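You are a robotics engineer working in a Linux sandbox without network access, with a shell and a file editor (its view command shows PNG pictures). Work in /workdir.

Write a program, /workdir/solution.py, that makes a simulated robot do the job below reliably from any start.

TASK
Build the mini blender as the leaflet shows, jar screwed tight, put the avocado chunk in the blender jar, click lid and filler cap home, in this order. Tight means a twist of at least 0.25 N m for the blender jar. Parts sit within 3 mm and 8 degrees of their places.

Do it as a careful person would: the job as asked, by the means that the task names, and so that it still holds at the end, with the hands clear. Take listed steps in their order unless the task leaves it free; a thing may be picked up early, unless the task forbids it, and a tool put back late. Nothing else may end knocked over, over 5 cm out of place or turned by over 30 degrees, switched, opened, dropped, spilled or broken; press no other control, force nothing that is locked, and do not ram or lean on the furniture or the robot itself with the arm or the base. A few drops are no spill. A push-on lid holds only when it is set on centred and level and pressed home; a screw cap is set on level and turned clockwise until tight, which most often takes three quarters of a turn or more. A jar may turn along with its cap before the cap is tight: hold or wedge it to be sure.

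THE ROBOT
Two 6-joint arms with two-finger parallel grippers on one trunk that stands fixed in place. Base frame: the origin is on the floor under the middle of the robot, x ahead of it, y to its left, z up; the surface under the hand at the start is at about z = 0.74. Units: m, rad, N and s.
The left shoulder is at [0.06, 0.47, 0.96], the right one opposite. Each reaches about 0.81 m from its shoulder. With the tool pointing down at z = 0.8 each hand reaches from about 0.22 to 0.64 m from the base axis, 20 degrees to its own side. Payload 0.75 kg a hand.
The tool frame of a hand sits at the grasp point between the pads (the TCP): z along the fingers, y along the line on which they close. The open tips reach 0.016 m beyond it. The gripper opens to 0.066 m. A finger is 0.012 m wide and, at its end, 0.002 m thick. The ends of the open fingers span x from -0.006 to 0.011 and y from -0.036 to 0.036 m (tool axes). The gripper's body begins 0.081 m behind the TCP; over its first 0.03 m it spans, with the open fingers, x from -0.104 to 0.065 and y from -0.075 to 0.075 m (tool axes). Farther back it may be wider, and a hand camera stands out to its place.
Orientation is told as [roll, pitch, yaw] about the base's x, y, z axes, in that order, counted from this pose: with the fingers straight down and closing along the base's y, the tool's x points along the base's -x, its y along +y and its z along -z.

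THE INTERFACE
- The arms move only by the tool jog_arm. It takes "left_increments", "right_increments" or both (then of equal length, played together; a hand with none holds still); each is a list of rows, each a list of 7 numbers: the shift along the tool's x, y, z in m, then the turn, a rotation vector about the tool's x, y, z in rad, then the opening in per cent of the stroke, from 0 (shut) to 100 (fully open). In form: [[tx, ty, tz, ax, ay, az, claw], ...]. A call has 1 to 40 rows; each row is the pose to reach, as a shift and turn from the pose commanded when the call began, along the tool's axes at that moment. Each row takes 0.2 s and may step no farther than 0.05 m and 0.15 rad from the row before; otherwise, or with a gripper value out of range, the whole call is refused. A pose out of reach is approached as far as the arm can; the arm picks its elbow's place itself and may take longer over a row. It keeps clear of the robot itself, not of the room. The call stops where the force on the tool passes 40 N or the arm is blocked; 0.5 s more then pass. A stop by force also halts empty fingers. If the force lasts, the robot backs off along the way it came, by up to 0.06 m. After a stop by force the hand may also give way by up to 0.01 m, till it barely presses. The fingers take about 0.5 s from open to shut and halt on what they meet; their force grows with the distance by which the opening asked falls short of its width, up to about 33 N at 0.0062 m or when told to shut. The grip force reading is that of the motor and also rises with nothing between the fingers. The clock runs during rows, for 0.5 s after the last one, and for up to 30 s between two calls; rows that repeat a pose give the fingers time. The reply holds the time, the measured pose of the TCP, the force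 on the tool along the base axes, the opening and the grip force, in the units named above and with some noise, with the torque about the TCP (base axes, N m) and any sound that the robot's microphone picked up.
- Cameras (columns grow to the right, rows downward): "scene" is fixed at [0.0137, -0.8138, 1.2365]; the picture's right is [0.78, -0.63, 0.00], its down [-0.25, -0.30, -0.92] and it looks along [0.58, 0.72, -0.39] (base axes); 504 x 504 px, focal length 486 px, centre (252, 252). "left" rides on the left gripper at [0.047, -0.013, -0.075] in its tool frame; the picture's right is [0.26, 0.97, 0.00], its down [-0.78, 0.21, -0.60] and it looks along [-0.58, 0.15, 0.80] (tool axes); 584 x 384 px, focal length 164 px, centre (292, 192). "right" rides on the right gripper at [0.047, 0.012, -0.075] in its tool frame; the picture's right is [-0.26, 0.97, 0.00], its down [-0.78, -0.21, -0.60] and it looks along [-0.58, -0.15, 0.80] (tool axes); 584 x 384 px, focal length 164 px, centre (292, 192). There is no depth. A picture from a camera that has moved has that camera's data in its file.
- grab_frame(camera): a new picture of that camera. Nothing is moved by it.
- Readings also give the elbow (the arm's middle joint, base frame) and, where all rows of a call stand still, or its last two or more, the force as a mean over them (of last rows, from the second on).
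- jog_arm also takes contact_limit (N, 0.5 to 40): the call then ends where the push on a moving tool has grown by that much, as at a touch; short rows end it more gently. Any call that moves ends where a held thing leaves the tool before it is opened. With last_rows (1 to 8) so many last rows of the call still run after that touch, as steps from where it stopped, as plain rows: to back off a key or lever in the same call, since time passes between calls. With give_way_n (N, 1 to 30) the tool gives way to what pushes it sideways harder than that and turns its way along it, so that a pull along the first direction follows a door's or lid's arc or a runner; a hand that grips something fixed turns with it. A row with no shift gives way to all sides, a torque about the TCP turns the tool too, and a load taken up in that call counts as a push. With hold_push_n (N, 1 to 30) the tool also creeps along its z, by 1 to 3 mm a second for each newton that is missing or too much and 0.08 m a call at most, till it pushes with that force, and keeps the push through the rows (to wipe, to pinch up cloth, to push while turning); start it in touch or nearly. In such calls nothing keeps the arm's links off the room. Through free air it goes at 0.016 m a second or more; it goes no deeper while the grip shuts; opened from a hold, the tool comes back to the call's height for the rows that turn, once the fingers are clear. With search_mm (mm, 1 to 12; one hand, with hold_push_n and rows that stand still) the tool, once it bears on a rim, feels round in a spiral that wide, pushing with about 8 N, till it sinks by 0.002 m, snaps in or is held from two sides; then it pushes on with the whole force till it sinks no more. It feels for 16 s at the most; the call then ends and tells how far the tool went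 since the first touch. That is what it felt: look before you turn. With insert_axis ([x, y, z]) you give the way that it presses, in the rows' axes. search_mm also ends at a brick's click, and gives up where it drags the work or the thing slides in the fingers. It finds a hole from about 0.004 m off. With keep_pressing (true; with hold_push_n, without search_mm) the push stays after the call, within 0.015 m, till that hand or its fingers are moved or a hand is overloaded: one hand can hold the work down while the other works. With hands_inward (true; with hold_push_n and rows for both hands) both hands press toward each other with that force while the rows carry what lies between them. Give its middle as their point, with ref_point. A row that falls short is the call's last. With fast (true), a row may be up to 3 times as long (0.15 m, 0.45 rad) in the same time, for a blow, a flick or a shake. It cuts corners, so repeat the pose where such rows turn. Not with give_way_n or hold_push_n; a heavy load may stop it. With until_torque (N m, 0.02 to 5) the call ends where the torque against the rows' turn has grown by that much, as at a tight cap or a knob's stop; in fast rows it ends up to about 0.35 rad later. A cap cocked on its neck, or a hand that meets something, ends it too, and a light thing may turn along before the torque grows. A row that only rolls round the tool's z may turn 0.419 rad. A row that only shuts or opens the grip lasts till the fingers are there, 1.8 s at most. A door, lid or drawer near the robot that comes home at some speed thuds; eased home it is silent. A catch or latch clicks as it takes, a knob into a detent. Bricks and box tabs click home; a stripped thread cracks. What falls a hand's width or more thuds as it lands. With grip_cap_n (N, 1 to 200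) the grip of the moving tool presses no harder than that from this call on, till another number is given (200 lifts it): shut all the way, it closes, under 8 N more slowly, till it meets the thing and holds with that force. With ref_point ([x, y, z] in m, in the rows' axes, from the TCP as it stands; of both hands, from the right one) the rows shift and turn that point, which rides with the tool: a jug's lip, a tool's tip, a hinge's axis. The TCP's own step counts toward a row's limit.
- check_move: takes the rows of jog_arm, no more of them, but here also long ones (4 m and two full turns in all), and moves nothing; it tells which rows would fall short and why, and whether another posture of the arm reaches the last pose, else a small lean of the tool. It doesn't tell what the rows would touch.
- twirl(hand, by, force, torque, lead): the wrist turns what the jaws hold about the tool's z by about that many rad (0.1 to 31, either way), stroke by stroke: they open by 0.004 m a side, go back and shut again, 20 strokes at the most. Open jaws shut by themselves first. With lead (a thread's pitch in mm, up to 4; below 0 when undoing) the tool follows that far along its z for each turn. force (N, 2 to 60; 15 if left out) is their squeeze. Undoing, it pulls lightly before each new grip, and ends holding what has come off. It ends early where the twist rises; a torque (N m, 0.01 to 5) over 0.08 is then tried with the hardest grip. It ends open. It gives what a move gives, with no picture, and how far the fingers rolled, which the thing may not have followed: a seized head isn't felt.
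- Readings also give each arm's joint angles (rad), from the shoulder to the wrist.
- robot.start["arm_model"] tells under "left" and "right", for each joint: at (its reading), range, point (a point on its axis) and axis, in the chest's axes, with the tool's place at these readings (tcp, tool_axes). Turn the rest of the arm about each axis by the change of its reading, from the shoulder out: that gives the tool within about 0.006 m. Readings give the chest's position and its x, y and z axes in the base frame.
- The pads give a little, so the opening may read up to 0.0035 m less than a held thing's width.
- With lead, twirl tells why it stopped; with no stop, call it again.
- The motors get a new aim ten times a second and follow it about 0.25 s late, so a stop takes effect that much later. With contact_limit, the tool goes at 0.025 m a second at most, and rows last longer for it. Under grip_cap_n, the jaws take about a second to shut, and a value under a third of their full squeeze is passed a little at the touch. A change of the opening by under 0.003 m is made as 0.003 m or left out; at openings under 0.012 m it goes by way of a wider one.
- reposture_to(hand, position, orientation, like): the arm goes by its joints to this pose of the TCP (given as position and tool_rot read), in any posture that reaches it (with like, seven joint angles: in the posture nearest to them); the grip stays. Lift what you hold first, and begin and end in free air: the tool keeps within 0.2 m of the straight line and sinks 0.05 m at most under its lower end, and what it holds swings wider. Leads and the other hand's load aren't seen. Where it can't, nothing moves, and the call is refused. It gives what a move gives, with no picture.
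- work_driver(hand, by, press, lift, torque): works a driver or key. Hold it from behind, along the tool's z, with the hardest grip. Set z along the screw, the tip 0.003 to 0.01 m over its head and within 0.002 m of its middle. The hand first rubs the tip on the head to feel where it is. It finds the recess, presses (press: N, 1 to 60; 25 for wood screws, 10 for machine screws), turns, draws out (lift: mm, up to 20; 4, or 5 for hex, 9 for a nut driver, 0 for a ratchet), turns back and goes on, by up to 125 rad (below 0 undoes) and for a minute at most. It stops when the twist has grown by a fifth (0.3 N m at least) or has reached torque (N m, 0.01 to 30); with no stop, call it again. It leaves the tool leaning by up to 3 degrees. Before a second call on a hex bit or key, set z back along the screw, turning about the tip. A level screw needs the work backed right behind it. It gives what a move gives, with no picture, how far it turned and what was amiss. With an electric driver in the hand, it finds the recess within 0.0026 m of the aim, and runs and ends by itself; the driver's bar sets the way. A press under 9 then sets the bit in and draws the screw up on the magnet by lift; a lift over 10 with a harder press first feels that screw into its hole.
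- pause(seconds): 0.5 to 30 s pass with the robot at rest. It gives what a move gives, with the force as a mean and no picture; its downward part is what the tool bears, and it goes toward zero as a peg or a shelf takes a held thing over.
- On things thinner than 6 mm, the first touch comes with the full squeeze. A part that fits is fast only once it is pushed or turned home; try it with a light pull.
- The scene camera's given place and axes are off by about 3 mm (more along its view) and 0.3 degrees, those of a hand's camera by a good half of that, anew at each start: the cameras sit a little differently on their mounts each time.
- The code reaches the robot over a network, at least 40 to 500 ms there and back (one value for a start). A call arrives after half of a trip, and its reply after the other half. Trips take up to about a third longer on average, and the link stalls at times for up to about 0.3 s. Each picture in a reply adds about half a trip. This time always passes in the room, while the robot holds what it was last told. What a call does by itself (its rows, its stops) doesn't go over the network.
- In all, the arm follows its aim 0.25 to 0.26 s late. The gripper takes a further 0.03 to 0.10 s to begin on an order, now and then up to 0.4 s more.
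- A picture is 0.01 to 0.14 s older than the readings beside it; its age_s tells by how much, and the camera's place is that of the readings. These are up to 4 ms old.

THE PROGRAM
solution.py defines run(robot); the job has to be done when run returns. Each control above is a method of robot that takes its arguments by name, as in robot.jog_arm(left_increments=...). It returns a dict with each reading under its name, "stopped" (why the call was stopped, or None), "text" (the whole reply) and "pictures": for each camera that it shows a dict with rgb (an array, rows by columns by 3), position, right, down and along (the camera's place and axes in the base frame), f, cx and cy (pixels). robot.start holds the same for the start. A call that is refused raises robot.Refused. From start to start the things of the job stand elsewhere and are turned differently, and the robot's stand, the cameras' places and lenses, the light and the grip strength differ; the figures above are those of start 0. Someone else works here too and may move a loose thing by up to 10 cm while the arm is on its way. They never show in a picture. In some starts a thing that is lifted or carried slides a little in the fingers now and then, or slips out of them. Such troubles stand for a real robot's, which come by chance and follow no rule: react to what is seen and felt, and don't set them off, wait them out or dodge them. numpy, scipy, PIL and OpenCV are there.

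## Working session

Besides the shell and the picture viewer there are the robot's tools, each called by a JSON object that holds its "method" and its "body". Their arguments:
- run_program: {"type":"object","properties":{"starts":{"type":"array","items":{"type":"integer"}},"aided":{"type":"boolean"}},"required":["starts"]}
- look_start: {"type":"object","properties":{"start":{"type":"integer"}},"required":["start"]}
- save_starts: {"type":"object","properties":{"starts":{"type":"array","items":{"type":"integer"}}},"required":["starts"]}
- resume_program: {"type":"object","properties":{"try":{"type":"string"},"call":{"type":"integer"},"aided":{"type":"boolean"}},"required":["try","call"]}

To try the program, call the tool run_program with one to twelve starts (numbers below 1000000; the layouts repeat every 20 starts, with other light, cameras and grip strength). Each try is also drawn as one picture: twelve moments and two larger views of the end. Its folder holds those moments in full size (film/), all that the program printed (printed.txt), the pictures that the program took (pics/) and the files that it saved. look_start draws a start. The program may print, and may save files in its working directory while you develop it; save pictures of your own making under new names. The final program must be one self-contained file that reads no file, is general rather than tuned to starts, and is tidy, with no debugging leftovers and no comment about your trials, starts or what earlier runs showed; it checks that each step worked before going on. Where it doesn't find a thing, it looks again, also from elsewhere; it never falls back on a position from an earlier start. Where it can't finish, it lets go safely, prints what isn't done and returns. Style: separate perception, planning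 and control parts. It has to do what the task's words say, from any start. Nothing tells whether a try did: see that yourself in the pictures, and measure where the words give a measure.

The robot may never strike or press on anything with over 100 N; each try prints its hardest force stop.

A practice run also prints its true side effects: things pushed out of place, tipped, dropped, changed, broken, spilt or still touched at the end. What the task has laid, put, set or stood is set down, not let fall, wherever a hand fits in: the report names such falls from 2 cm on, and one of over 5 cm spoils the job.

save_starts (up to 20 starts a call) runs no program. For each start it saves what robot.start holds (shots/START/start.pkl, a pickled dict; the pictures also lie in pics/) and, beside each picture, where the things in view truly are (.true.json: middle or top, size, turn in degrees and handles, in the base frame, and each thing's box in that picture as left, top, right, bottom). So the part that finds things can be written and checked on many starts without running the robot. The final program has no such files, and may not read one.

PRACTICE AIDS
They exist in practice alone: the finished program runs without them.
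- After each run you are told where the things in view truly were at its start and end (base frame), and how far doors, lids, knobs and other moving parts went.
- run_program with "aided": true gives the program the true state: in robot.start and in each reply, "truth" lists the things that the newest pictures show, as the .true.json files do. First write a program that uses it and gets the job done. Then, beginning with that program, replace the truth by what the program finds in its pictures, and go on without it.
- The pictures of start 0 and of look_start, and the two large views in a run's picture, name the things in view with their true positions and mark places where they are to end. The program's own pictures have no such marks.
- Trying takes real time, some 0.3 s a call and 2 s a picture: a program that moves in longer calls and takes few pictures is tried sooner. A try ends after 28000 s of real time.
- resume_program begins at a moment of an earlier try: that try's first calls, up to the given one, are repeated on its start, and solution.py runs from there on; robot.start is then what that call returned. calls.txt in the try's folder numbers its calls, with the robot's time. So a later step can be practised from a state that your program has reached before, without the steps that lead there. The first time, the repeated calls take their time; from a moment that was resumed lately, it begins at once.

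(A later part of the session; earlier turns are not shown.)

```bash
cd /workdir && ls && wc -l src/*.py dev/*.py && cat src/a_geometry.py src/b_control.py
```

```text
dev
pics
runs
shots
solution.py
src
start0
   178 src/a_geometry.py
   214 src/b_control.py
   453 src/c_vision.py
   103 src/d_models.py
   154 src/e_scene.py
   281 src/f_plan.py
   447 src/g_job.py
     7 dev/build.py
    11 dev/calls.py
    36 dev/explib.py
     2 dev/fitkp.py
    67 dev/gfit.py
    50 dev/globfit.py
    30 dev/kin.py
  1830 dev/lib.py
    22 dev/logs.py
    19 dev/mont.py
    67 dev/trayfit.py
    35 dev/viz.py
    32 dev/x1.py
    22 dev/x2.py
    10 dev/x3.py
    32 dev/x4.py
    15 dev/x5.py
    12 dev/x6.py
    12 dev/x_aid.py
    38 dev/x_common.py
    87 dev/x_log.py
   100 dev/x_mech.py
  4366 total
"""Builds the mini blender, puts the avocado in and closes it.

The file has four parts: geometry, control (arms), perception (hand cameras) and planning (the job).
Lengths are in m and angles in rad unless a name or a comment says otherwise.
"""
import copy

import cv2
import numpy as np
from scipy.spatial.transform import Rotation

MM = 1e-3
DEG = np.pi / 180
TABLE_Z = 0.740
TRAY_Z = 0.7445
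UP = np.array([0.0, 0.0, 1.0])
FINGERS_DOWN = np.diag([-1.0, 1.0, -1.0])
LONGEST_STRETCH = 0.596


class Setback(Exception):
    """A step did not work out."""


# ======================================================================================
# Geometry
# ======================================================================================

def turn(vector):
    return cv2.Rodrigues(np.asarray(vector, float))[0]


def turn_vector(matrix):
    return Rotation.from_matrix(matrix[:3, :3]).as_rotvec()


def frame(point=(0, 0, 0), axes=None):
    pose = np.eye(4)
    pose[:3, 3] = point
    if axes is not None:
        pose[:3, :3] = axes
    return pose


def upright(x, y, z, yaw=0.0):
    return frame((x, y, z), turn((0, 0, yaw)))


def inverse(pose):
    return frame(-pose[:3, :3].T @ pose[:3, 3], pose[:3, :3].T)


def carry(pose, points):
    return np.asarray(points) @ pose[:3, :3].T + pose[:3, 3]


def nudged(pose, twist):
    """The pose shifted and turned about its own origin, along the outer axes."""
    return frame(pose[:3, 3] + twist[:3], turn(twist[3:]) @ pose[:3, :3])


def twist_between(start, end):
    return np.r_[end[:3, 3] - start[:3, 3], turn_vector(end[:3, :3] @ start[:3, :3].T)]


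def raised(pose, height):
    return frame(pose[:3, 3] + height * UP, pose[:3, :3])


def yaw_of(pose):
    return np.arctan2(pose[1, 0] - pose[0, 1], pose[0, 0] + pose[1, 1])


def lean_of(pose):
    return np.arccos(np.clip(pose[2, 2], -1, 1))


def wrap(angle, period=2 * np.pi):
    return (angle + period / 2) % period - period / 2


def unit(vectors):
    return vectors / (np.linalg.norm(vectors, axis=-1, keepdims=True) + 1e-12)


def tool_axes(heading, tilt):
    """Fingers that lean toward the heading and close along a level line across it."""
    return turn((0, 0, heading)) @ turn((0, -tilt, 0)) @ FINGERS_DOWN


class Chain:
    """Kinematics of one arm."""

    JOINTS = [0, 1, 3, 4, 5, 6]

    def __init__(self, model, chest):
        self.home = np.array(model["at"])[self.JOINTS]
        self.limits = np.array(model["range"])[self.JOINTS]
        self.points = np.array(model["point"])[self.JOINTS] + chest
        self.axes = unit(np.array(model["axis"])[self.JOINTS])
        axes = Rotation.from_matrix(np.array(model["tool_axes"]).T).as_matrix()
        self.tool = frame(np.array(model["tcp"]) + chest, axes)

    @property
    def shoulder(self):
        return self.points[1]

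    def adjusted(self, stand, offsets):
        """The chain on a displaced stand, with offsets added to its joint readings."""
        chain = copy.copy(self)
        chain.home, chain.tool = self.home - offsets, stand @ self.tool
        chain.points, chain.axes = carry(stand, self.points), self.axes @ stand[:3, :3].T
        return chain

    def _walk(self, joints):
        pose, axes, points = np.eye(4), [], []
        for axis, point, angle in zip(self.axes, self.points, joints - self.home):
            axes.append(pose[:3, :3] @ axis)
            points.append(carry(pose, point))
            step = turn(axis * angle)
            pose = pose @ frame(point - step @ point, step)
        return pose @ self.tool, np.array(axes), np.array(points)

    def pose(self, joints):
        return self._walk(joints)[0]

    def jacobian(self, joints):
        pose, axes, points = self._walk(joints)
        return np.vstack([np.cross(axes, pose[:3, 3] - points).T, axes.T])

    def solve(self, target, joints):
        """The joint angles near the given ones that reach the target, or None."""
        joints = np.array(joints, float)
        for _ in range(40):
            error = twist_between(self.pose(joints), target)
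            if np.abs(error).max() < 1e-6:
                return joints
            slope = self.jacobian(joints)
            step = np.linalg.solve(slope.T @ slope + 1e-7 * np.eye(6), slope.T @ error)
            joints += step * min(1.0, 0.3 / np.abs(step).max())
        return None

    def blend(self, joints, pose, spreads=(0.6e-3, 0.25 * MM, 0.8e-3)):
        """A compromise of joint angles and a tool pose, given the spreads of angle, place and turn."""
        weights = 1 / np.repeat(spreads[1:], 3)
        slope = self.jacobian(joints) * weights[:, None]
        error = twist_between(self.pose(joints), pose) * weights
        return joints + np.linalg.solve(slope.T @ slope + np.eye(6) / spreads[0] ** 2, slope.T @ error)

    def weight_torques(self, joints):
        """Roughly what the arm's weight asks of the shoulder and the elbow (N m), zero for the other joints."""
        pose, axes, points = self._walk(joints)
        centres = np.array([(points[1] + points[2]) / 2, (points[2] + points[4]) / 2, carry(pose, (0, 0, -0.11))])
        weights = np.outer([8.0, 9.0, 9.0], -UP)
        torques = np.zeros(6)
        for k in (1, 2):
            torques[k] = axes[k] @ np.cross(centres[k - 1:] - points[k], weights[k - 1:]).sum(0)
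        return torques

    def stretch(self, target):
        """How far the wrist is from the shoulder with the tool at the target."""
        length = np.linalg.norm(self.tool[:3, 3] - self.points[4])
        return np.linalg.norm(carry(target, (0, 0, -length)) - self.shoulder)

    def posture(self, target):
        """Elbow-up joint angles for the target, clear of the limits and of a straight wrist, or None."""
        if self.stretch(target) > LONGEST_STRETCH:
            return None
        seed = self.home.copy()
        now, wanted = self.tool[:3, 3] - self.shoulder, target[:3, 3] - self.shoulder
        seed[0] += self.axes[0, 2] * wrap(np.arctan2(wanted[1], wanted[0]) - np.arctan2(now[1], now[0]))
        seed[5] = wrap(seed[5] + self.axes[5, 2] * yaw_of(target @ inverse(self.pose(seed))))
        joints = self.solve(target, seed)
        if joints is None:
            return None
        joints[5] = wrap(joints[5])
        free = np.all((joints > self.limits[:, 0] + 0.1) & (joints < self.limits[:, 1] - 0.1))
        return joints if free and joints[4] > 0.3 else None


# ======================================================================================
# Control
# ======================================================================================

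STROKE = 0.066
JOINT_STIFFNESS = np.array([45.0, 280.0, 260.0, 15.0, 80.0, 10.0])  # N m per rad
SAG = 2.45e-3  # rad per N m of the arm's weight
FRICTION = 1.85e-3  # rad per N m of the arm's weight
PLAIN_FRICTION = np.array([2.0, 0.0, 0.0, 1.5, 2.5, 2.5]) * 1e-3  # rad


class Arm:
    """Moves one arm in joint space, making up for the sag and the friction of its soft joints.

    `told` is the chain by which the robot reads and takes poses, `chain` the calibrated one. A joint stays put
    while its aim lies within a dead band below its angle, so it is aimed at that end of the band in whose
    direction it has to go, and at the middle when it has to stay.
    """

    def __init__(self, robot, side):
        self.robot, self.side = robot, side
        start = robot.start
        self.told = self.chain = Chain(start["arm_model"][side], np.array(start["chest position"]))
        self._read(start)
        self.told_mount = self.mount = inverse(self.pose) @ camera_pose(start["pictures"][side])
        self.trim = np.zeros(6)
        self.claw = 100.0
        self.aim = None
        self.load = None  # the range of the opening while the hand holds something
        self.clicks = 0

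    def _read(self, reply):
        axes = Rotation.from_euler("xyz", reply[self.side + "_tool_rot"]).as_matrix() @ FINGERS_DOWN
        angles = np.array(reply[self.side + "_joint angles"])[Chain.JOINTS]
        self.joints = self.told.blend(angles, frame(reply[self.side + "_position"], axes))
        self.width = reply[self.side + "_gripper_width"]
        self.squeeze = reply[self.side + "_finger_force"]
        self.force = np.array(reply.get(self.side + "_mean force", reply[self.side + "_wrist_force"]))
        self.torque = np.array(reply[self.side + "_torque"])
        self.reply = reply

    def _call(self, control, **arguments):
        try:
            self._read(control(**arguments))
        except self.robot.Refused as refusal:
            raise Setback(f"the robot refused a move ({refusal})") from refusal
        self.clicks += any("heard" in line and ("snap" in line or "click" in line)
                           for line in self.reply["text"].splitlines())

    @property
    def pose(self):
        return self.chain.pose(self.joints)

    def look(self):
        return Picture(self.robot.grab_frame(camera=self.side)["pictures"][self.side], self)

    def lead(self, joints, ways=0):
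        """The aims for the joints to arrive at these angles going their ways (1, -1, or 0 to stay)."""
        torques = self.told.weight_torques(joints)
        return joints - SAG * torques + self.trim + ways * (PLAIN_FRICTION + FRICTION * np.abs(torques))

    def anchor(self):
        """Makes the commanded pose known without moving the hand."""
        self.aim = self.lead(self.joints)
        pose = self.told.pose(self.aim)
        angles = Rotation.from_matrix(pose[:3, :3] @ FINGERS_DOWN).as_euler("xyz")
        self._call(self.robot.reposture_to, hand=self.side, position=pose[:3, 3].tolist(),
                   orientation=angles.tolist(), like=np.insert(self.aim, 2, 0).tolist())

    def play(self, aims, **options):
        """Sends joint aims as rows and tells whether they all ran."""
        rows, last = [], self.aim
        for aim in aims:
            step = twist_between(self.told.pose(last), self.told.pose(aim))
            parts = int(max(np.linalg.norm(step[:3]) / 0.045, np.linalg.norm(step[3:]) / 0.135)) + 1
            rows += [last + (aim - last) * (k + 1) / parts for k in range(parts)]
            last = aim
        for first in range(0, len(rows), 40):
            chunk, back = rows[first:first + 40], inverse(self.told.pose(self.aim))
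            steps = [back @ self.told.pose(aim) for aim in chunk]
            increments = [[*map(float, step[:3, 3]), *map(float, turn_vector(step)), float(self.claw)]
                          for step in steps]
            self._call(self.robot.jog_arm, **{self.side + "_increments": increments}, **options)
            self.aim, stopped = chunk[-1], self.reply["stopped"]
            if stopped:
                self.anchor()
            if self.load and not self.load[0] < self.width < self.load[1]:
                self.load = None
                raise Setback("it slipped out of the fingers")
            if stopped:
                return False
        return True

    def follow(self, path, free=True):
        """Leads the joint readings along a path; in free air, what they miss its end by trims later aims."""
        aims = []
        for last, joints in zip([self.joints, *path], path):
            step = joints - last
            ways = np.sign(step) * (np.abs(step) > 0.02 * np.abs(step).max())
            aims.append(self.lead(joints, ways))
        done = self.play(aims + aims[-1:])
        if free:
            if not done:
                raise Setback("the arm was stopped on its way")
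            self.trim += 0.2 * (ways != 0) * np.clip(path[-1] - self.joints, -4e-3, 4e-3)

    def settle(self, target, tolerance=0.7 * MM, tries=6):
        """Nudges the hand until it is read within the tolerance of the target."""
        for _ in range(tries):
            error = twist_between(self.pose, target)
            if np.linalg.norm(error[:3]) < tolerance and np.linalg.norm(error[3:]) < 0.8 * DEG:
                return True
            goal = self.chain.blend(self.joints, target, (max(8e-3, 4 * np.linalg.norm(error)), 0.3 * MM, 6e-3))
            ways = np.sign(goal - self.joints) * (np.abs(goal - self.joints) > 0.7e-3)
            self.play([self.lead(goal, ways)] * 2)
            self.trim += 0.25 * (ways != 0) * np.clip(goal - self.joints, -4e-3, 4e-3)
        return False

    def _eased(self, target, pace, least=0):
        step = twist_between(self.pose, target)
        count = int(max(np.linalg.norm(step[:3]) / pace, np.linalg.norm(step[3:]) / (4 * pace), least)) + 2
        return (1 - np.cos(np.pi * np.arange(1, count + 1) / count)) / 2

    def path(self, poses):
        path = [self.joints]
        for pose in poses:
            path.append(self.chain.solve(pose, path[-1]))
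            if path[-1] is None:
                raise Setback("a pose is out of reach")
        return path[1:]

    def move(self, target, pace=0.02, free=True):
        """Goes to the target along a straight line, by about `pace` for each row."""
        start, step = self.pose, twist_between(self.pose, target)
        self.follow(self.path([nudged(start, share * step) for share in self._eased(target, pace)]), free)

    def haul(self, target, stride=0.015):
        """Goes to the target against friction, leaning into it by as much as the joints trail."""
        start, step = self.pose, twist_between(self.pose, target)
        count = int(np.linalg.norm(step[:3]) / stride) + 1
        strain = np.zeros(6)
        for joints in self.path([nudged(start, min((k + 1) / count, 1) * step) for k in range(count + 2)]):
            last, aim = self.aim, self.lead(joints) + strain
            if not self.play([last + (aim - last) * share for share in (0.33, 0.67, 1)]):
                return
            strain = np.clip(strain + 0.6 * (joints - self.joints), -6 / JOINT_STIFFNESS, 6 / JOINT_STIFFNESS)

    def swing(self, target, pace=0.022):
        """Goes to the target with all joints turning in step."""
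        goal = self.chain.posture(target)
        if goal is None:
            raise Setback("a pose is out of reach")
        step = goal - self.joints
        shares = self._eased(target, pace, np.abs(step).max() / (4 * pace))
        self.follow([self.joints + share * step for share in shares])

    def aloft(self, pose, height):
        """The pose raised to at least that height, and drawn toward the shoulder as far as the reach demands."""
        pose = raised(pose, max(0.0, height - pose[2, 3]))
        inward = unit((self.chain.shoulder - pose[:3, 3]) * (1, 1, 0))
        for _ in range(60):
            if self.chain.stretch(pose) < LONGEST_STRETCH - 2 * MM:
                break
            pose[:3, 3] += 3 * MM * inward
        return pose

    def travel(self, target, height):
        """Goes up to the height, across, and down to the target."""
        if self.pose[2, 3] < height - 5 * MM:
            self.move(self.aloft(self.pose, height))
        above = self.aloft(target, height)
        self.swing(above)
        if not np.allclose(above, target):
            self.move(target)

    def rest(self):
        """Lets every joint stand free in the middle of its dead band."""
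        self.play([self.lead(self.joints)] * 2)

    def set_fingers(self, width, squeeze=200):
        self.claw = float(np.clip(100 * width / STROKE, 0, 100))
        self.play([self.aim] * (6 if squeeze < 200 else 3), grip_cap_n=squeeze)

    def bear(self, joints, force, twist=(0, 0, 0)):
        """The aims that make the hand, held up at these readings, exert a force and a twist."""
        torques = self.chain.jacobian(joints).T @ np.r_[force, twist]
        ways = np.sign(torques) * (np.abs(torques) > 0.3) * np.array([0, 1, 1, 0, 0, 0])
        return self.lead(joints, ways) + torques / JOINT_STIFFNESS

    def press(self, force):
        """Pushes straight down, free to slide sideways."""
        self.play([self.bear(self.joints, -force * UP)] * 3)

    def lower(self, target):
        """Goes down to the target in short steps until something bears the hand; tells how far above it that is."""
        gap = self.pose[2, 3] - target[2, 3]
        while gap > -2 * MM:
            gap -= 4 * MM
            self.move(raised(target, gap), 3 * MM, free=False)
            if self.force[2] > 6:
                break
        for _ in range(4):
            height = self.pose[2, 3]
            self.press(5)
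            if height - self.pose[2, 3] < 0.5 * MM:
                break
        return self.pose[2, 3] - target[2, 3]

    @property
    def twist(self):
        """The clockwise twist that the hand exerts, by the torque reading and by how far the wrist trails."""
        return (self.torque[2] + JOINT_STIFFNESS[5] * (self.joints[5] - self.aim[5]) - 0.1) / 2
```

```bash
cd /workdir && cat src/c_vision.py src/d_models.py
```

```text
# ======================================================================================
# Perception: pictures, outlines and fitting
# ======================================================================================

# Colour weights whose sum is higher on a thing of that tone than on what surrounds it.
TONES = {
    "dark": (-0.33, -0.34, -0.33), "light": (0.33, 0.34, 0.33), "red": (1.0, -0.6, -0.4),
    "lime": (0.0, 1.0, -1.0), "yellow": (0.3, 0.7, -1.0), "blue": (-1.0, 0.2, 0.8),
    "pink": (0.7, -1.0, 0.3), "unblue": (1.0, -0.2, -0.8), "unlime": (0.0, -1.0, 1.0),
    "glass": (-3.0, 2.5, 0.0), "any": (0.0, 0.0, 0.0),
}

# Convex pieces that cover the finger on the tool's +y side when it is shut (mm, tool axes).
FINGER_HULLS = [
    [(7.7, 0, 16), (-1.8, 0, 16), (7.6, 2.1, 17), (-1.8, 2.1, 17), (18.5, 5, -35), (18.5, 24, -35), (-26, 7, -52),
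     (-26, 22, -52)],
    [(18.5, 5, -35), (25, 6, -44), (25, 6, -56), (18.5, 26, -35), (25, 36, -44), (25, 40, -56), (-26, 7, -52),
     (-21, 8, -70), (15, 8, -72), (15, 44, -72)],
]


class View:
    """A picture and the pose of its camera."""

    def __init__(self, data):
        self.rgb = cv2.GaussianBlur(np.asarray(data["rgb"], np.float32), (0, 0), 0.5)
        self.focal = data["f"]
        self.centre = np.array([data["cx"], data["cy"]]) - 0.5
        self.told_pose = camera_pose(data)
        self.clear = np.ones(self.rgb.shape[:2], np.uint8)

    @property
    def pose(self):
        return self.told_pose

    def pixels(self, points):
        """Where points given in the camera's axes show."""
        return self.centre + self.focal * points[..., :2] / np.maximum(points[..., 2:], 4 * MM)

    def project(self, points):
        return self.pixels(carry(inverse(self.pose), points))

    def on_level(self, pixels, height):
        """Where the rays through the pixels meet a level plane."""
        pose = self.pose
        pixels = np.reshape(pixels, (-1, 2))
        rays = np.c_[(pixels - self.centre) / self.focal, np.ones(len(pixels))] @ pose[:3, :3].T
        return pose[:3, 3] + rays * ((height - pose[2, 3]) / np.minimum(rays[:, 2], -0.02))[:, None]

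    def sample(self, pixels, image=None):
        image = self.rgb if image is None else image
        grid = np.asarray(pixels, np.float32).reshape(len(pixels), -1, 2)
        values = cv2.remap(image, grid[..., 0], grid[..., 1], cv2.INTER_LINEAR, borderMode=cv2.BORDER_REPLICATE)
        return values.reshape(np.shape(pixels)[:-1] + image.shape[2:])

    def shows(self, pixels):
        rows, columns = self.clear.shape
        at = np.rint(pixels).astype(int)
        inside = (at[..., 0] > 1) & (at[..., 0] < columns - 2) & (at[..., 1] > 1) & (at[..., 1] < rows - 2)
        return inside & (self.clear[at[..., 1].clip(0, rows - 1), at[..., 0].clip(0, columns - 1)] > 0)

    def hide(self, points, margin=2):
        """Leaves out the hull of points given in the camera's axes."""
        hull = cv2.convexHull(np.rint(self.pixels(points).clip(-3000, 3000)).astype(np.int32))
        cv2.fillConvexPoly(self.clear, hull, 0)
        cv2.polylines(self.clear, [hull], True, 0, 2 * margin)

    def plan(self, points):
        """The colours at a grid of points, and where the picture shows them."""
        local = carry(inverse(self.pose), points)
        pixels = self.pixels(local)
        return self.sample(pixels), self.shows(pixels) & (local[..., 2] > 0.5 * np.abs(local[..., 0]))


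class Picture(View):
    """A picture of a hand camera with the joint readings and the opening that belong to it."""

    def __init__(self, data, arm):
        super().__init__(data)
        self.arm = arm
        self.joints = arm.told.blend(arm.joints, self.told_pose @ inverse(arm.told_mount))
        self.width = arm.width
        self.hide_hand()

    @property
    def tool(self):
        return self.arm.chain.pose(self.joints)

    @property
    def pose(self):
        return self.tool @ self.arm.mount

    def hide_hand(self):
        self.clear[:] = 1
        for side in (1, -1):
            for hull in FINGER_HULLS:
                points = (np.array(hull) * MM + (0, self.width / 2, 0)) * (1, side, 1)
                self.hide(carry(inverse(self.arm.mount), points))
        self.clear[int(0.9 * len(self.clear)):] = 0


def camera_pose(data):
    axes = Rotation.from_matrix(np.c_[data["right"], data["down"], data["along"]]).as_matrix()
    return frame(data["position"], axes)


class Solid:
    """A profile swept round a rectangle, or round a point (all in mm).

    The profile lists (offset, height, tone) up the outside and down the inside; a tone belongs to the face
    that begins at its corner, and faces without one give no edges. Creases lists the corners whose edge
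    counts even where both of its faces show.
    """

    CELL = 0.25 * MM

    def __init__(self, profile, half=(0, 0), at=(0, 0, 0), yaw=0.0, creases=(), spacing=1.2, opaque=True):
        self.profile = np.array([corner[:2] for corner in profile], float) * MM
        self.tones = [corner[2] for corner in profile]
        self.half = np.array(half, float) * MM
        self.pose = upright(*(np.array(at, float) * MM), yaw)
        self.creases = creases
        self.spacing = spacing * MM
        self.opaque = opaque
        along = unit(np.roll(self.profile, -1, 0) - self.profile)
        self.along = along
        self.normals = np.c_[along[:, 1], -along[:, 0]]
        self.convex = np.sum(np.roll(self.normals, 1, 0) * along, 1) < 0
        self.core, self.outward = self._path()
        self.low = self.profile[:, 1].min() - self.CELL
        cells = np.rint((self.profile - (0, self.low)) / self.CELL).astype(np.int32)
        table = np.zeros((cells[:, 1].max() + 3, cells[:, 0].max() + 3), np.uint8)
        cv2.fillPoly(table, [cells], 1)
        self.table = cv2.erode(table, np.ones((5, 5), np.uint8))

    def _path(self):
        steps = int(np.clip(np.pi / 2 * self.profile[:, 0].max() / self.spacing, 4, 30))
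        corners = self.half * np.array([(1, 1), (-1, 1), (-1, -1), (1, -1)])
        core, angles = [], []
        for k, corner in enumerate(corners):
            core += [corner] * steps
            angles += list((k + (np.arange(steps) + 0.5) / steps) * np.pi / 2)
            side = corners[(k + 1) % 4] - corner
            count = int(np.linalg.norm(side) / self.spacing)
            core += [corner + side * (i + 0.5) / count for i in range(count)]
            angles += [(k + 1) * np.pi / 2] * count
        return np.array(core), np.c_[np.cos(angles), np.sin(angles)]

    def _ring(self, corner):
        offset, height = self.profile[corner % len(self.profile)]
        return np.c_[self.core + offset * self.outward, np.full(len(self.core), height)]

    def _direction(self, vector):
        return np.c_[vector[0] * self.outward, np.full(len(self.core), vector[1])]

    def corners(self):
        return carry(self.pose, np.vstack([self._ring(i)[::3] for i in range(len(self.profile))]))

    def contains(self, points):
        local = carry(inverse(self.pose), points)
        offset = np.linalg.norm(np.maximum(np.abs(local[..., :2]) - self.half, 0), axis=-1)
        rows = np.rint((local[..., 2] - self.low) / self.CELL).astype(int).clip(0, self.table.shape[0] - 1)
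        columns = np.rint(offset / self.CELL).astype(int).clip(0, self.table.shape[1] - 1)
        return self.table[rows, columns] > 0

    def edges(self, eye):
        """Rows of point, step to the next point, direction out of the toned face, and tone weights."""
        eye = carry(inverse(self.pose), eye)
        rings = [self._ring(i) for i in range(len(self.profile) + 1)]
        faces = [self._direction(normal) for normal in self.normals]
        facing = [np.sum(face * (eye - ring), 1) for face, ring in zip(faces, rings)]
        rows = [np.zeros((0, 12))]

        def add(points, steps, out, weights):
            rows.append(np.c_[points, steps, out, np.tile(weights, (len(points), 1))])

        for i, tone in enumerate(self.tones):
            ring, before = rings[i], self.tones[i - 1]
            steps = (np.roll(ring, -1, 0) - np.roll(ring, 1, 0)) / 2
            front, front_before = facing[i] > 0, facing[i - 1] > 0
            if self.convex[i] and self.profile[i, 0] > 0:
                for chosen, shown in ((front & ~front_before, tone), (front_before & ~front, before)):
                    if shown:
                        add(ring[chosen], steps[chosen], (faces[i] + faces[i - 1])[chosen], TONES[shown])
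            if i in self.creases:
                chosen = front & front_before
                weights = np.subtract(TONES[before or "any"], TONES[tone or "any"])
                add(ring[chosen], steps[chosen], self._direction(self.along[i])[chosen], weights)
            if tone and self.normals[i, 0] > 0.1:
                for k in np.nonzero(front != np.roll(front, 1))[0]:
                    share = facing[i][k] / (facing[i][k] - facing[i][k - 1])
                    low, high = (r[k] + share * (r[k - 1] - r[k]) for r in (ring, rings[i + 1]))
                    count = max(1, int(np.linalg.norm(high - low) / self.spacing))
                    points = low + np.outer((np.arange(count) + 0.5) / count, high - low)
                    add(points, np.tile((high - low) / count, (count, 1)), np.tile(faces[i][k], (count, 1)),
                        TONES[tone])
        rows = np.vstack(rows)
        axes = self.pose[:3, :3].T
        return np.c_[carry(self.pose, rows[:, :3]), rows[:, 3:6] @ axes, rows[:, 6:9] @ axes, rows[:, 9:]]


class Stroke:
    """A straight edge (mm) with a toned face on the side away from `out`."""

    opaque = False

    def __init__(self, start, end, out, tone, count=30):
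        start, end = np.array(start, float) * MM, np.array(end, float) * MM
        points = start + np.outer((np.arange(count) + 0.5) / count, end - start)
        self.rows = np.c_[points, np.tile(np.r_[(end - start) / count, out, TONES[tone]], (count, 1))]

    def corners(self):
        return self.rows[:, :3]

    def edges(self, eye):
        return self.rows


class Hoop(Stroke):
    """A level circle (mm) with a toned face inside it, or outside it."""

    def __init__(self, radius, height, tone, inside=True, count=80):
        angles = np.arange(count) * 2 * np.pi / count
        out = np.c_[np.cos(angles), np.sin(angles), np.zeros(count)]
        self.rows = np.c_[(radius * out + height * UP) * MM, np.cross(UP, out) * radius * MM * angles[1],
                          out if inside else -out, np.tile(TONES[tone], (count, 1))]


class Tube:
    """A straight round bar (mm)."""

    opaque = True

    def __init__(self, start, end, radius, tone):
        self.start, self.end, self.radius, self.tone = np.array(start) * MM, np.array(end) * MM, radius * MM, tone
        self.length = np.linalg.norm(self.end - self.start)
        self.along = (self.end - self.start) / self.length

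    def corners(self):
        spikes = 1.3 * self.radius * np.vstack([np.eye(3), -np.eye(3)])
        return np.vstack([self.start + spikes, self.end + spikes])

    def contains(self, points):
        nearest = self.start + np.clip((points - self.start) @ self.along, 0, self.length)[..., None] * self.along
        return np.linalg.norm(points - nearest, axis=-1) < self.radius - 0.4 * MM

    def edges(self, eye):
        steps = np.arange(2 * MM, self.length - MM, 1.5 * MM)
        out = unit(np.cross(self.along, eye - self.start))
        return np.array([np.r_[self.start + step * self.along + side * self.radius * out, 1.5 * MM * self.along,
                               side * out, TONES[self.tone]] for step in steps for side in (1, -1)])


class Screen:
    """A solid at a pose, in the way of something else."""

    def __init__(self, solid, pose):
        self.solid, self.back, self.opaque = solid, inverse(pose), solid.opaque

    def contains(self, points):
        return self.solid.contains(carry(self.back, points))


def visible_edges(shape, eye, screens=()):
    """The edges of a list of solids that neither they nor the screens hide from the eye."""
    rows = np.vstack([solid.edges(eye) for solid in shape])
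    depths = np.r_[np.arange(1, 20, 1.0), np.arange(20, 90, 2.5)] * MM
    rays = rows[:, None, :3] + unit(eye - rows[:, :3])[:, None] * depths[:, None]
    hidden = np.zeros(len(rows), bool)
    for solid in [*shape, *screens]:
        if solid.opaque:
            hidden |= solid.contains(rays).any(1)
    return rows[~hidden]


def edge_strength(colours, weights, gap):
    """The step of each row of colours in its tone, as a share of the brightness there."""
    steps = colours[:, :-gap] - colours[:, gap:]
    toned = np.einsum("ijk,ik->ij", steps, weights)
    plain = np.linalg.norm(steps, axis=2) / np.sqrt(3)
    return np.where(np.abs(weights).sum(1, keepdims=True) > 0, toned, plain)


class Sighting:
    """A shape in a picture; `place` maps the unknowns of a fit to the shape's pose in the camera's axes."""

    def __init__(self, picture, shape, place, screens=(), masked=True, jitter=(0.25 * MM, 0.06 * DEG)):
        self.picture, self.shape, self.place = picture, shape, place
        self.screens, self.masked = screens, masked
        self.firmness = np.diag(np.repeat(jitter, 3) ** -2.0)

    def outline(self, pose):
        """Points, pixels, outward normals, tone weights and shares of the edges that should show."""
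        picture = self.picture
        rows = visible_edges(self.shape, inverse(pose)[:3, 3], self.screens)
        points = carry(pose, rows[:, :3])
        pixels = picture.pixels(points)
        steps = picture.pixels(points + rows[:, 3:6] @ pose[:3, :3].T) - pixels
        normals = unit(steps[:, ::-1] * (1, -1))
        out = picture.pixels(points + MM * rows[:, 6:9] @ pose[:3, :3].T) - pixels
        normals *= np.sign(np.sum(normals * out, 1))[:, None]
        keep = (points[:, 2] > 15 * MM) & (np.linalg.norm(points, axis=1) < 0.5)
        if self.masked:
            keep &= picture.shows(pixels)
        shares = np.minimum(np.linalg.norm(steps, axis=1) / 2.5, 1)
        return rows[keep, :3], pixels[keep], normals[keep], rows[keep, 9:], shares[keep]

    def match(self, pose, reach):
        """Looks for each edge across its expected place."""
        self.points, pixels, self.normals, weights, self.shares = self.outline(pose)
        self.found, self.trust = pixels, np.zeros(len(pixels))
        if not len(pixels):
            return
        stride = 0.5 if reach < 9 else 1.0
        gap = 3
        count = int(np.ceil(reach / stride)) + 2
        across = (np.arange(2 * count + gap + 1) - count - gap / 2) * stride
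        lines = pixels[:, None] + self.normals[:, None] * across[:, None]
        colours = self.picture.sample(lines)
        strength = edge_strength(colours, weights, gap)
        offsets = across[:-gap] + gap * stride / 2
        peak = np.zeros(strength.shape, bool)
        peak[:, 1:-1] = (strength[:, 1:-1] >= strength[:, :-2]) & (strength[:, 1:-1] > strength[:, 2:])
        if self.masked:
            shown = self.picture.shows(lines)
            peak &= shown[:, :-gap] & shown[:, gap:]
        merit = np.where(peak, strength, 0) * np.exp(-0.5 * (offsets / reach) ** 2)
        best = merit.argmax(1).clip(1, len(offsets) - 2)
        index = np.arange(len(best))
        before, top, after = (strength[index, best + k] for k in (-1, 0, 1))
        fraction = (0.5 * (after - before) / np.maximum(2 * top - before - after, 1e-6)).clip(-1, 1)
        self.found = pixels + self.normals * (offsets[best] + fraction * stride)[:, None]
        contrast = top / (6 + 0.08 * colours[index, best + 1].mean(1))
        self.trust = np.where(merit[index, best] > 0, np.clip(contrast - 0.25, 0, 1), 0)

    def misses(self, pose):
        return np.sum((self.picture.pixels(carry(pose, self.points)) - self.found) * self.normals, 1)

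    def equations(self, pose, spread):
        """Normal equations for a twist of the shape, softened by the jitter of the picture's pose."""
        points = carry(pose, self.points)
        scale = self.picture.focal / points[:, 2:]
        slope = scale * np.c_[self.normals, -np.sum(self.normals * points[:, :2], 1) / points[:, 2]]
        slope = np.c_[slope, np.cross(points - pose[:3, 3], slope)]
        misses = self.misses(pose)
        weights = self.shares * self.trust / (1 + (misses / spread) ** 2) ** 2 / max(spread, 0.6) ** 2
        matrix, vector = slope.T @ (slope * weights[:, None]), slope.T @ (weights * misses)
        soften = self.firmness @ np.linalg.inv(matrix + self.firmness)
        return soften @ matrix, soften @ vector


class Fit:
    """Adjusts unknowns, each expected within its spread of zero, until the outlines lie on the pictures' edges."""

    def __init__(self, sightings, spreads, reaches=(6, 4, 2.5, 1.5)):
        spreads = np.array(spreads, float)
        scaled = np.zeros(len(spreads))
        for reach in reaches:
            slopes = []
            for sighting in sightings:
                pose = sighting.place(scaled * spreads)
                sighting.match(pose, reach)
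                slopes.append(np.array([twist_between(pose, sighting.place((scaled + step) * spreads))
                                        for step in 1e-3 * np.eye(len(spreads))]).T / 1e-3)
            for spread in (reach, 0.7 * reach, 0.5 * reach, 0.5 * reach):
                matrix, vector = np.eye(len(spreads)), scaled.copy()
                for sighting, slope in zip(sightings, slopes):
                    own_matrix, own_vector = sighting.equations(sighting.place(scaled * spreads), spread)
                    matrix += slope.T @ own_matrix @ slope
                    vector += slope.T @ own_vector
                scaled -= np.linalg.solve(matrix, vector)
        self.sightings = sightings
        self.values = scaled * spreads
        self.doubts = np.sqrt(np.diag(np.linalg.inv(matrix))) * spreads

    def support(self, sightings=None):
        """The share of the outlines that lies on edges; short outlines count for less."""
        expected = matched = 0.0
        for sighting in sightings or self.sightings:
            close = np.abs(sighting.misses(sighting.place(self.values))) < 1
            expected += sighting.shares.sum()
            matched += np.sum(sighting.shares * np.minimum(2 * sighting.trust, 1) * close)
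        return matched / max(expected, 20.0)


class Mark:
    """The rim of a level face (mm): a rectangle with rounded corners, or a circle, of one tone."""

    def __init__(self, radius, height, tone, half=(0, 0), at=(0, 0), yaw=0.0, weight=1.0):
        rim = Solid([(0, 0, None), (radius, 0, None), (0, 1, None)], half, spacing=0.5)
        axes = turn((0, 0, yaw))[:2, :2].T
        self.points = (rim.core + radius * MM * rim.outward) @ axes + np.array(at) * MM
        self.normals = rim.outward @ axes
        lengths = np.linalg.norm(self.points - np.roll(self.points, 1, 0), axis=1)
        self.weights = weight * lengths / lengths.sum()
        self.height, self.tone = height * MM, tone

    def kernels(self, yaw, cell):
        axes = turn((0, 0, yaw))[:2, :2].T
        cells, normals = np.rint(self.points @ axes / cell).astype(int), self.normals @ axes
        if self.tone == "any":
            normals = np.c_[normals[:, 0] ** 2 - normals[:, 1] ** 2, 2 * normals[:, 0] * normals[:, 1]]
        middle = np.abs(cells).max()
        kernels = np.zeros((2 * middle + 1, 2 * middle + 1, 2), np.float32)
        np.add.at(kernels, (cells[:, 1] + middle, cells[:, 0] + middle), normals * self.weights[:, None])
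        return kernels


def edge_field(views, points, tone):
    """The outward direction of the edges of a tone over a level grid, as agreed on by the views."""
    total, count = np.zeros(points.shape[:2] + (2,), np.float32), np.zeros(points.shape[:2], np.float32)
    for view in views:
        colours, shown = view.plan(points)
        shown = cv2.erode(shown.astype(np.uint8), np.ones((3, 3), np.uint8))
        colours = cv2.GaussianBlur(colours, (0, 0), 0.9)
        scale = 8 * (0.8 + 0.012 * colours.mean(2, keepdims=True))
        across, along = (cv2.Sobel(colours, -1, *order) / scale for order in ((1, 0), (0, 1)))
        if tone == "any":
            field = np.dstack([(across ** 2 - along ** 2).mean(2), 2 * (across * along).mean(2)])
            field /= 1 + (across ** 2 + along ** 2).mean(2, keepdims=True)
        else:
            field = -np.dstack([across @ np.float32(TONES[tone]), along @ np.float32(TONES[tone])])
            field /= np.sqrt(1 + np.sum(field ** 2, 2, keepdims=True))
        total += field * shown[..., None]
        count += shown
    return total / np.maximum(count, 1)[..., None]


def search(views, marks, centre, radius, floor, yaws=(0.0,), cell=MM, count=4):
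    """The upright poses near the centre where the marks fit best, with their scores; floor gives the heights."""
    margin = max(np.linalg.norm(mark.points, axis=1).max() for mark in marks)
    steps = np.arange(-radius - margin, radius + margin, cell)
    grid = np.dstack(np.meshgrid(centre[0] + steps, centre[1] + steps))
    heights = floor(grid)
    fields = {key: edge_field(views, np.dstack([grid, heights + key[0]]), key[1])
              for key in {(mark.height, mark.tone) for mark in marks}}
    scores = np.zeros((len(yaws),) + heights.shape, np.float32)
    for score, yaw in zip(scores, yaws):
        for mark in marks:
            field, kernels = fields[mark.height, mark.tone], mark.kernels(yaw, cell)
            for k in (0, 1):
                score += cv2.filter2D(field[..., k], -1, kernels[..., k], borderType=cv2.BORDER_CONSTANT)
    best = scores.max(0) / sum(mark.weights.sum() for mark in marks)
    best[np.linalg.norm(grid - centre[:2], axis=2) > radius] = -1
    found = []
    for _ in range(count):
        at = np.unravel_index(best.argmax(), best.shape)
        if best[at] > 0:
            found.append((best[at], upright(*grid[at], heights[at], yaws[scores[:, at[0], at[1]].argmax()])))
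        best[np.linalg.norm(grid - grid[at], axis=2) < 0.8 * margin] = -1
    return found


# ======================================================================================
# Perception: what the things look like (mm; each stands on the origin of its own frame)
# ======================================================================================

def finger_strokes(width):
    """The straight stretches of the fingers' outline, in the tool's axes."""
    edges = [((8.5, 3.85, 13.1), (16.9, 20.6, -27.4), (1, 1, 0), 30),
             ((-3.33, 0.65, 11.0), (-22.4, 5.85, -42.2), (-1, -1, 0), 40),
             ((5.3, 0.22, 15.9), (0.6, 0.14, 15.7), (0, -1, 1), 4)]
    shift = np.array([0, width / 2 / MM, 0])
    return [Stroke((start + shift) * side, (end + shift) * side, out * side, "dark", count)
            for side in np.array([(1, 1, 1), (1, -1, 1)]) for start, end, out, count in edges]


class Model:
    """A kind of thing.

    It has solids, marks to search for, posts (x, y, radius, top) that cover the room it takes, and a turn after
    which it looks alike (none if it is round).
    """

    def __init__(self, name, shape, marks, posts, period=0.0):
        self.name, self.shape, self.marks = name, shape, marks
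        self.posts, self.period = np.array(posts) * MM, period * DEG
        self.radius, self.height = self.posts[0, 2], self.posts[:, 3].max()
        self.corners = np.vstack([solid.corners() for solid in shape])

    @property
    def yaws(self):
        return np.arange(0, self.period, 1.6 * MM / self.radius + 5 * DEG) if self.period else [0.0]


def block(half, low, high, tone, at, yaw=0.0, side=None, **options):
    """A small box whose top face has the tone."""
    return Solid([(0, low, None), (0.3, low, side), (0.3, high, tone), (0, high, None)], np.subtract(half, 0.3),
                 (*at, 0), yaw, creases=() if side else (2,), **options)


def tray(tone, rim):
    shape = Solid([(13.5, 4, tone), (15, rim, tone), (12, rim, None), (0, 4, None)], (120, 100), spacing=4,
                  opaque=False)
    return Model(tone + " tray", [shape], [Mark(15, rim, tone, (120, 100))], [(0, 0, 180, 12)], 180)


TRAYS = [tray("blue", 13.0), tray("pink", 11.0)]
TRAY_HALF = np.array([0.135, 0.115])
KNOB_SHAFT = -79.0
SPOKES = [(11 * np.array([np.cos(k * np.pi / 2), np.sin(k * np.pi / 2)]), k * np.pi / 2) for k in range(4)]

BASE = Model("blender base", [
    Solid([(0, 0, None), (59.7, 0, "dark"), (59.7, 11.6, "dark"), (57.3, 11.61, "lime"), (56.8, 20, "lime"),
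           (54.1, 36, "lime"), (51, 52, "lime"), (43.6, 70.4, "dark"), (41, 72, "dark"), (37.9, 72.01, "dark"),
           (37.9, 83.3, "dark"), (32, 83.3, "light"), (30.3, 81.6, None), (30.3, 72.6, "light"), (0, 72.6, None)],
          creases=(3, 7, 12, 13), spacing=2.5),
    Solid([(0, 1, None), (13.4, 1, "lime"), (13.4, 24.9, "lime"), (0, 24.9, None)], (17.35, 13.1), (-70.75, 0, 0),
          spacing=2)],
    [Mark(43.6, 70.4, "unlime"), Mark(13.4, 24.9, "lime", (17.35, 13.1), (-70.75, 0))],
    [(0, 0, 60, 12), (0, 0, 56, 32), (0, 0, 53, 52), (0, 0, 48, 68), (0, 0, 40, 84), (-75, 0, 32, 25)], 360)
COUPLING = Model("drive coupling", [
    Solid([(3.45, 0, None), (14, 0, "dark"), (14, 11, "dark"), (8, 11, "light"), (3.45, 11, None)], creases=(4,))],
    [Mark(14, 9, "dark"), Mark(3.45, 11, "dark", weight=0.3)], [(0, 0, 14, 14)])
KNOB = Model("speed knob", [
    Solid([(0, 0, None), (13.65, 0, None), (13.65, 16.3, "any"), (0, 16.3, None)], creases=(2,)),
    block((1.55, 6.2), 16.3, 16.6, "red", (0, 7.4), spacing=0.8, opaque=False)],
    [Mark(13.65, 16.3, "any"), Mark(0.3, 16.6, "red", (1.25, 5.9), (0, 7.4))], [(0, 0, 14, 16.5)], 360)
COLLAR = Model("jar collar", [
    Solid([(17.25, 18, None), (26.4, 18, None), (26.4, 0, None), (29.5, 0, None), (29.5, 34.3, "dark"),
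           (26.4, 34.3, None), (26.4, 20.2, "dark"), (17.25, 20.2, None)], creases=(4,), spacing=2),
    *[block((3.8, 4.4), 0, 11, "dark", (0, 32.35 * side), side="dark") for side in (1, -1)]],
    [Mark(29.5, 34.3, "dark"), Mark(17.25, 20.2, "light", weight=0.4),
     *[Mark(0.5, 11, "dark", (3.3, 3.9), (0, 32.35 * side), weight=0.15) for side in (1, -1)]],
    [(0, 0, 30, 35), (0, 32, 6, 11), (0, -32, 6, 11)], 180)
PLATE = Model("spindle plate", [
    Solid([(0, 0, None), (25.3, 0, None), (25.3, 7, "any"), (7.4, 7, None), (7.4, 16, "any"),
           (2.3, 16, None), (2.3, 26.5, "any"), (0, 26.5, None)], creases=(2, 3), spacing=1.5)],
    [Mark(25.3, 7, "any"), Mark(7.4, 12, "any", weight=0.5)], [(0, 0, 25, 7), (0, 0, 7, 26.5)])
RING = Model("sealing ring", [
    Solid([(19.45, 0, None), (24.95, 0, None), (24.95, 5.5, "red"), (19.45, 5.5, None)], spacing=2)],
    [Mark(24.95, 5, "red"), Mark(19.45, 5, "blue")], [(0, 0, 25, 5.5)])
BEATER = Model("beater", [
    Solid([(0, 0, None), (6.8, 0, None), (6.8, 15, "light"), (0, 15, None)], creases=(2,), spacing=1),
    *[block((5.85, 1.8), 1, 4.3, "light", at, yaw, spacing=1) for at, yaw in SPOKES]],
    [Mark(6.6, 15, "light"), *[Mark(0.3, 4.3, "light", (5.2, 1.6), at, yaw, 0.5) for at, yaw in SPOKES]],
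    [(0, 0, 17.5, 4.5), (0, 0, 7, 16)], 90)
HANDLE = [(0, 33, 45.4), (0, 58.3, 52.6), (0, 60, 95.8), (0, 38, 99)]
JAR = Model("blender jar", [
    Hoop(27.1, 3.5, "glass"), Hoop(22.3, 2, "glass", False), Hoop(36.8, 109.5, "glass", count=120),
    *[Tube(start, end, 4.75, "lime") for start, end in zip(HANDLE, HANDLE[1:])]],
    [Mark(36.8, 109.5, "glass"), Mark(27.1, 3.5, "glass", weight=0.5), Mark(4.7, 98, "lime", (0, 9), (0, 50))],
    [(0, 0, 37, 110), (0, 45, 8, 104), (0, 58, 8, 102)], 360)
AVOCADO = Model("avocado chunk", [
    Solid([(0, 0, None), (9, 1, "lime"), (13.5, 5, "lime"), (15, 11, "lime"), (14, 17.5, "lime"), (11, 22.5, "lime"),
           (6, 26, "lime"), (0, 27, None)], (0, 4))],
    [Mark(14.5, 14, "lime", (0, 4))], [(0, 0, 19, 27)], 180)
LID = Model("jar lid", [
    Solid([(12.5, 0, None), (33, 0, None), (33, 6, None), (38.3, 6, "dark"), (38.3, 9.2, "dark"), (19.15, 9.2, None),
           (19.15, 22.8, "any"), (15.5, 22.8, "any"), (12.5, 22.8, None)], creases=(8,), spacing=2)],
    [Mark(38.3, 9.2, "dark"), Mark(12.5, 22.8, "any", weight=0.3)], [(0, 0, 38.5, 9.5), (0, 0, 19.5, 23)])
CAP = Model("filler cap", [
    Solid([(0, 0, None), (14.9, 0, None), (14.9, 18.6, "yellow"), (0, 18.6, None)], creases=(2,))],
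    [Mark(15, 17, "yellow")], [(0, 0, 15, 20)])
```

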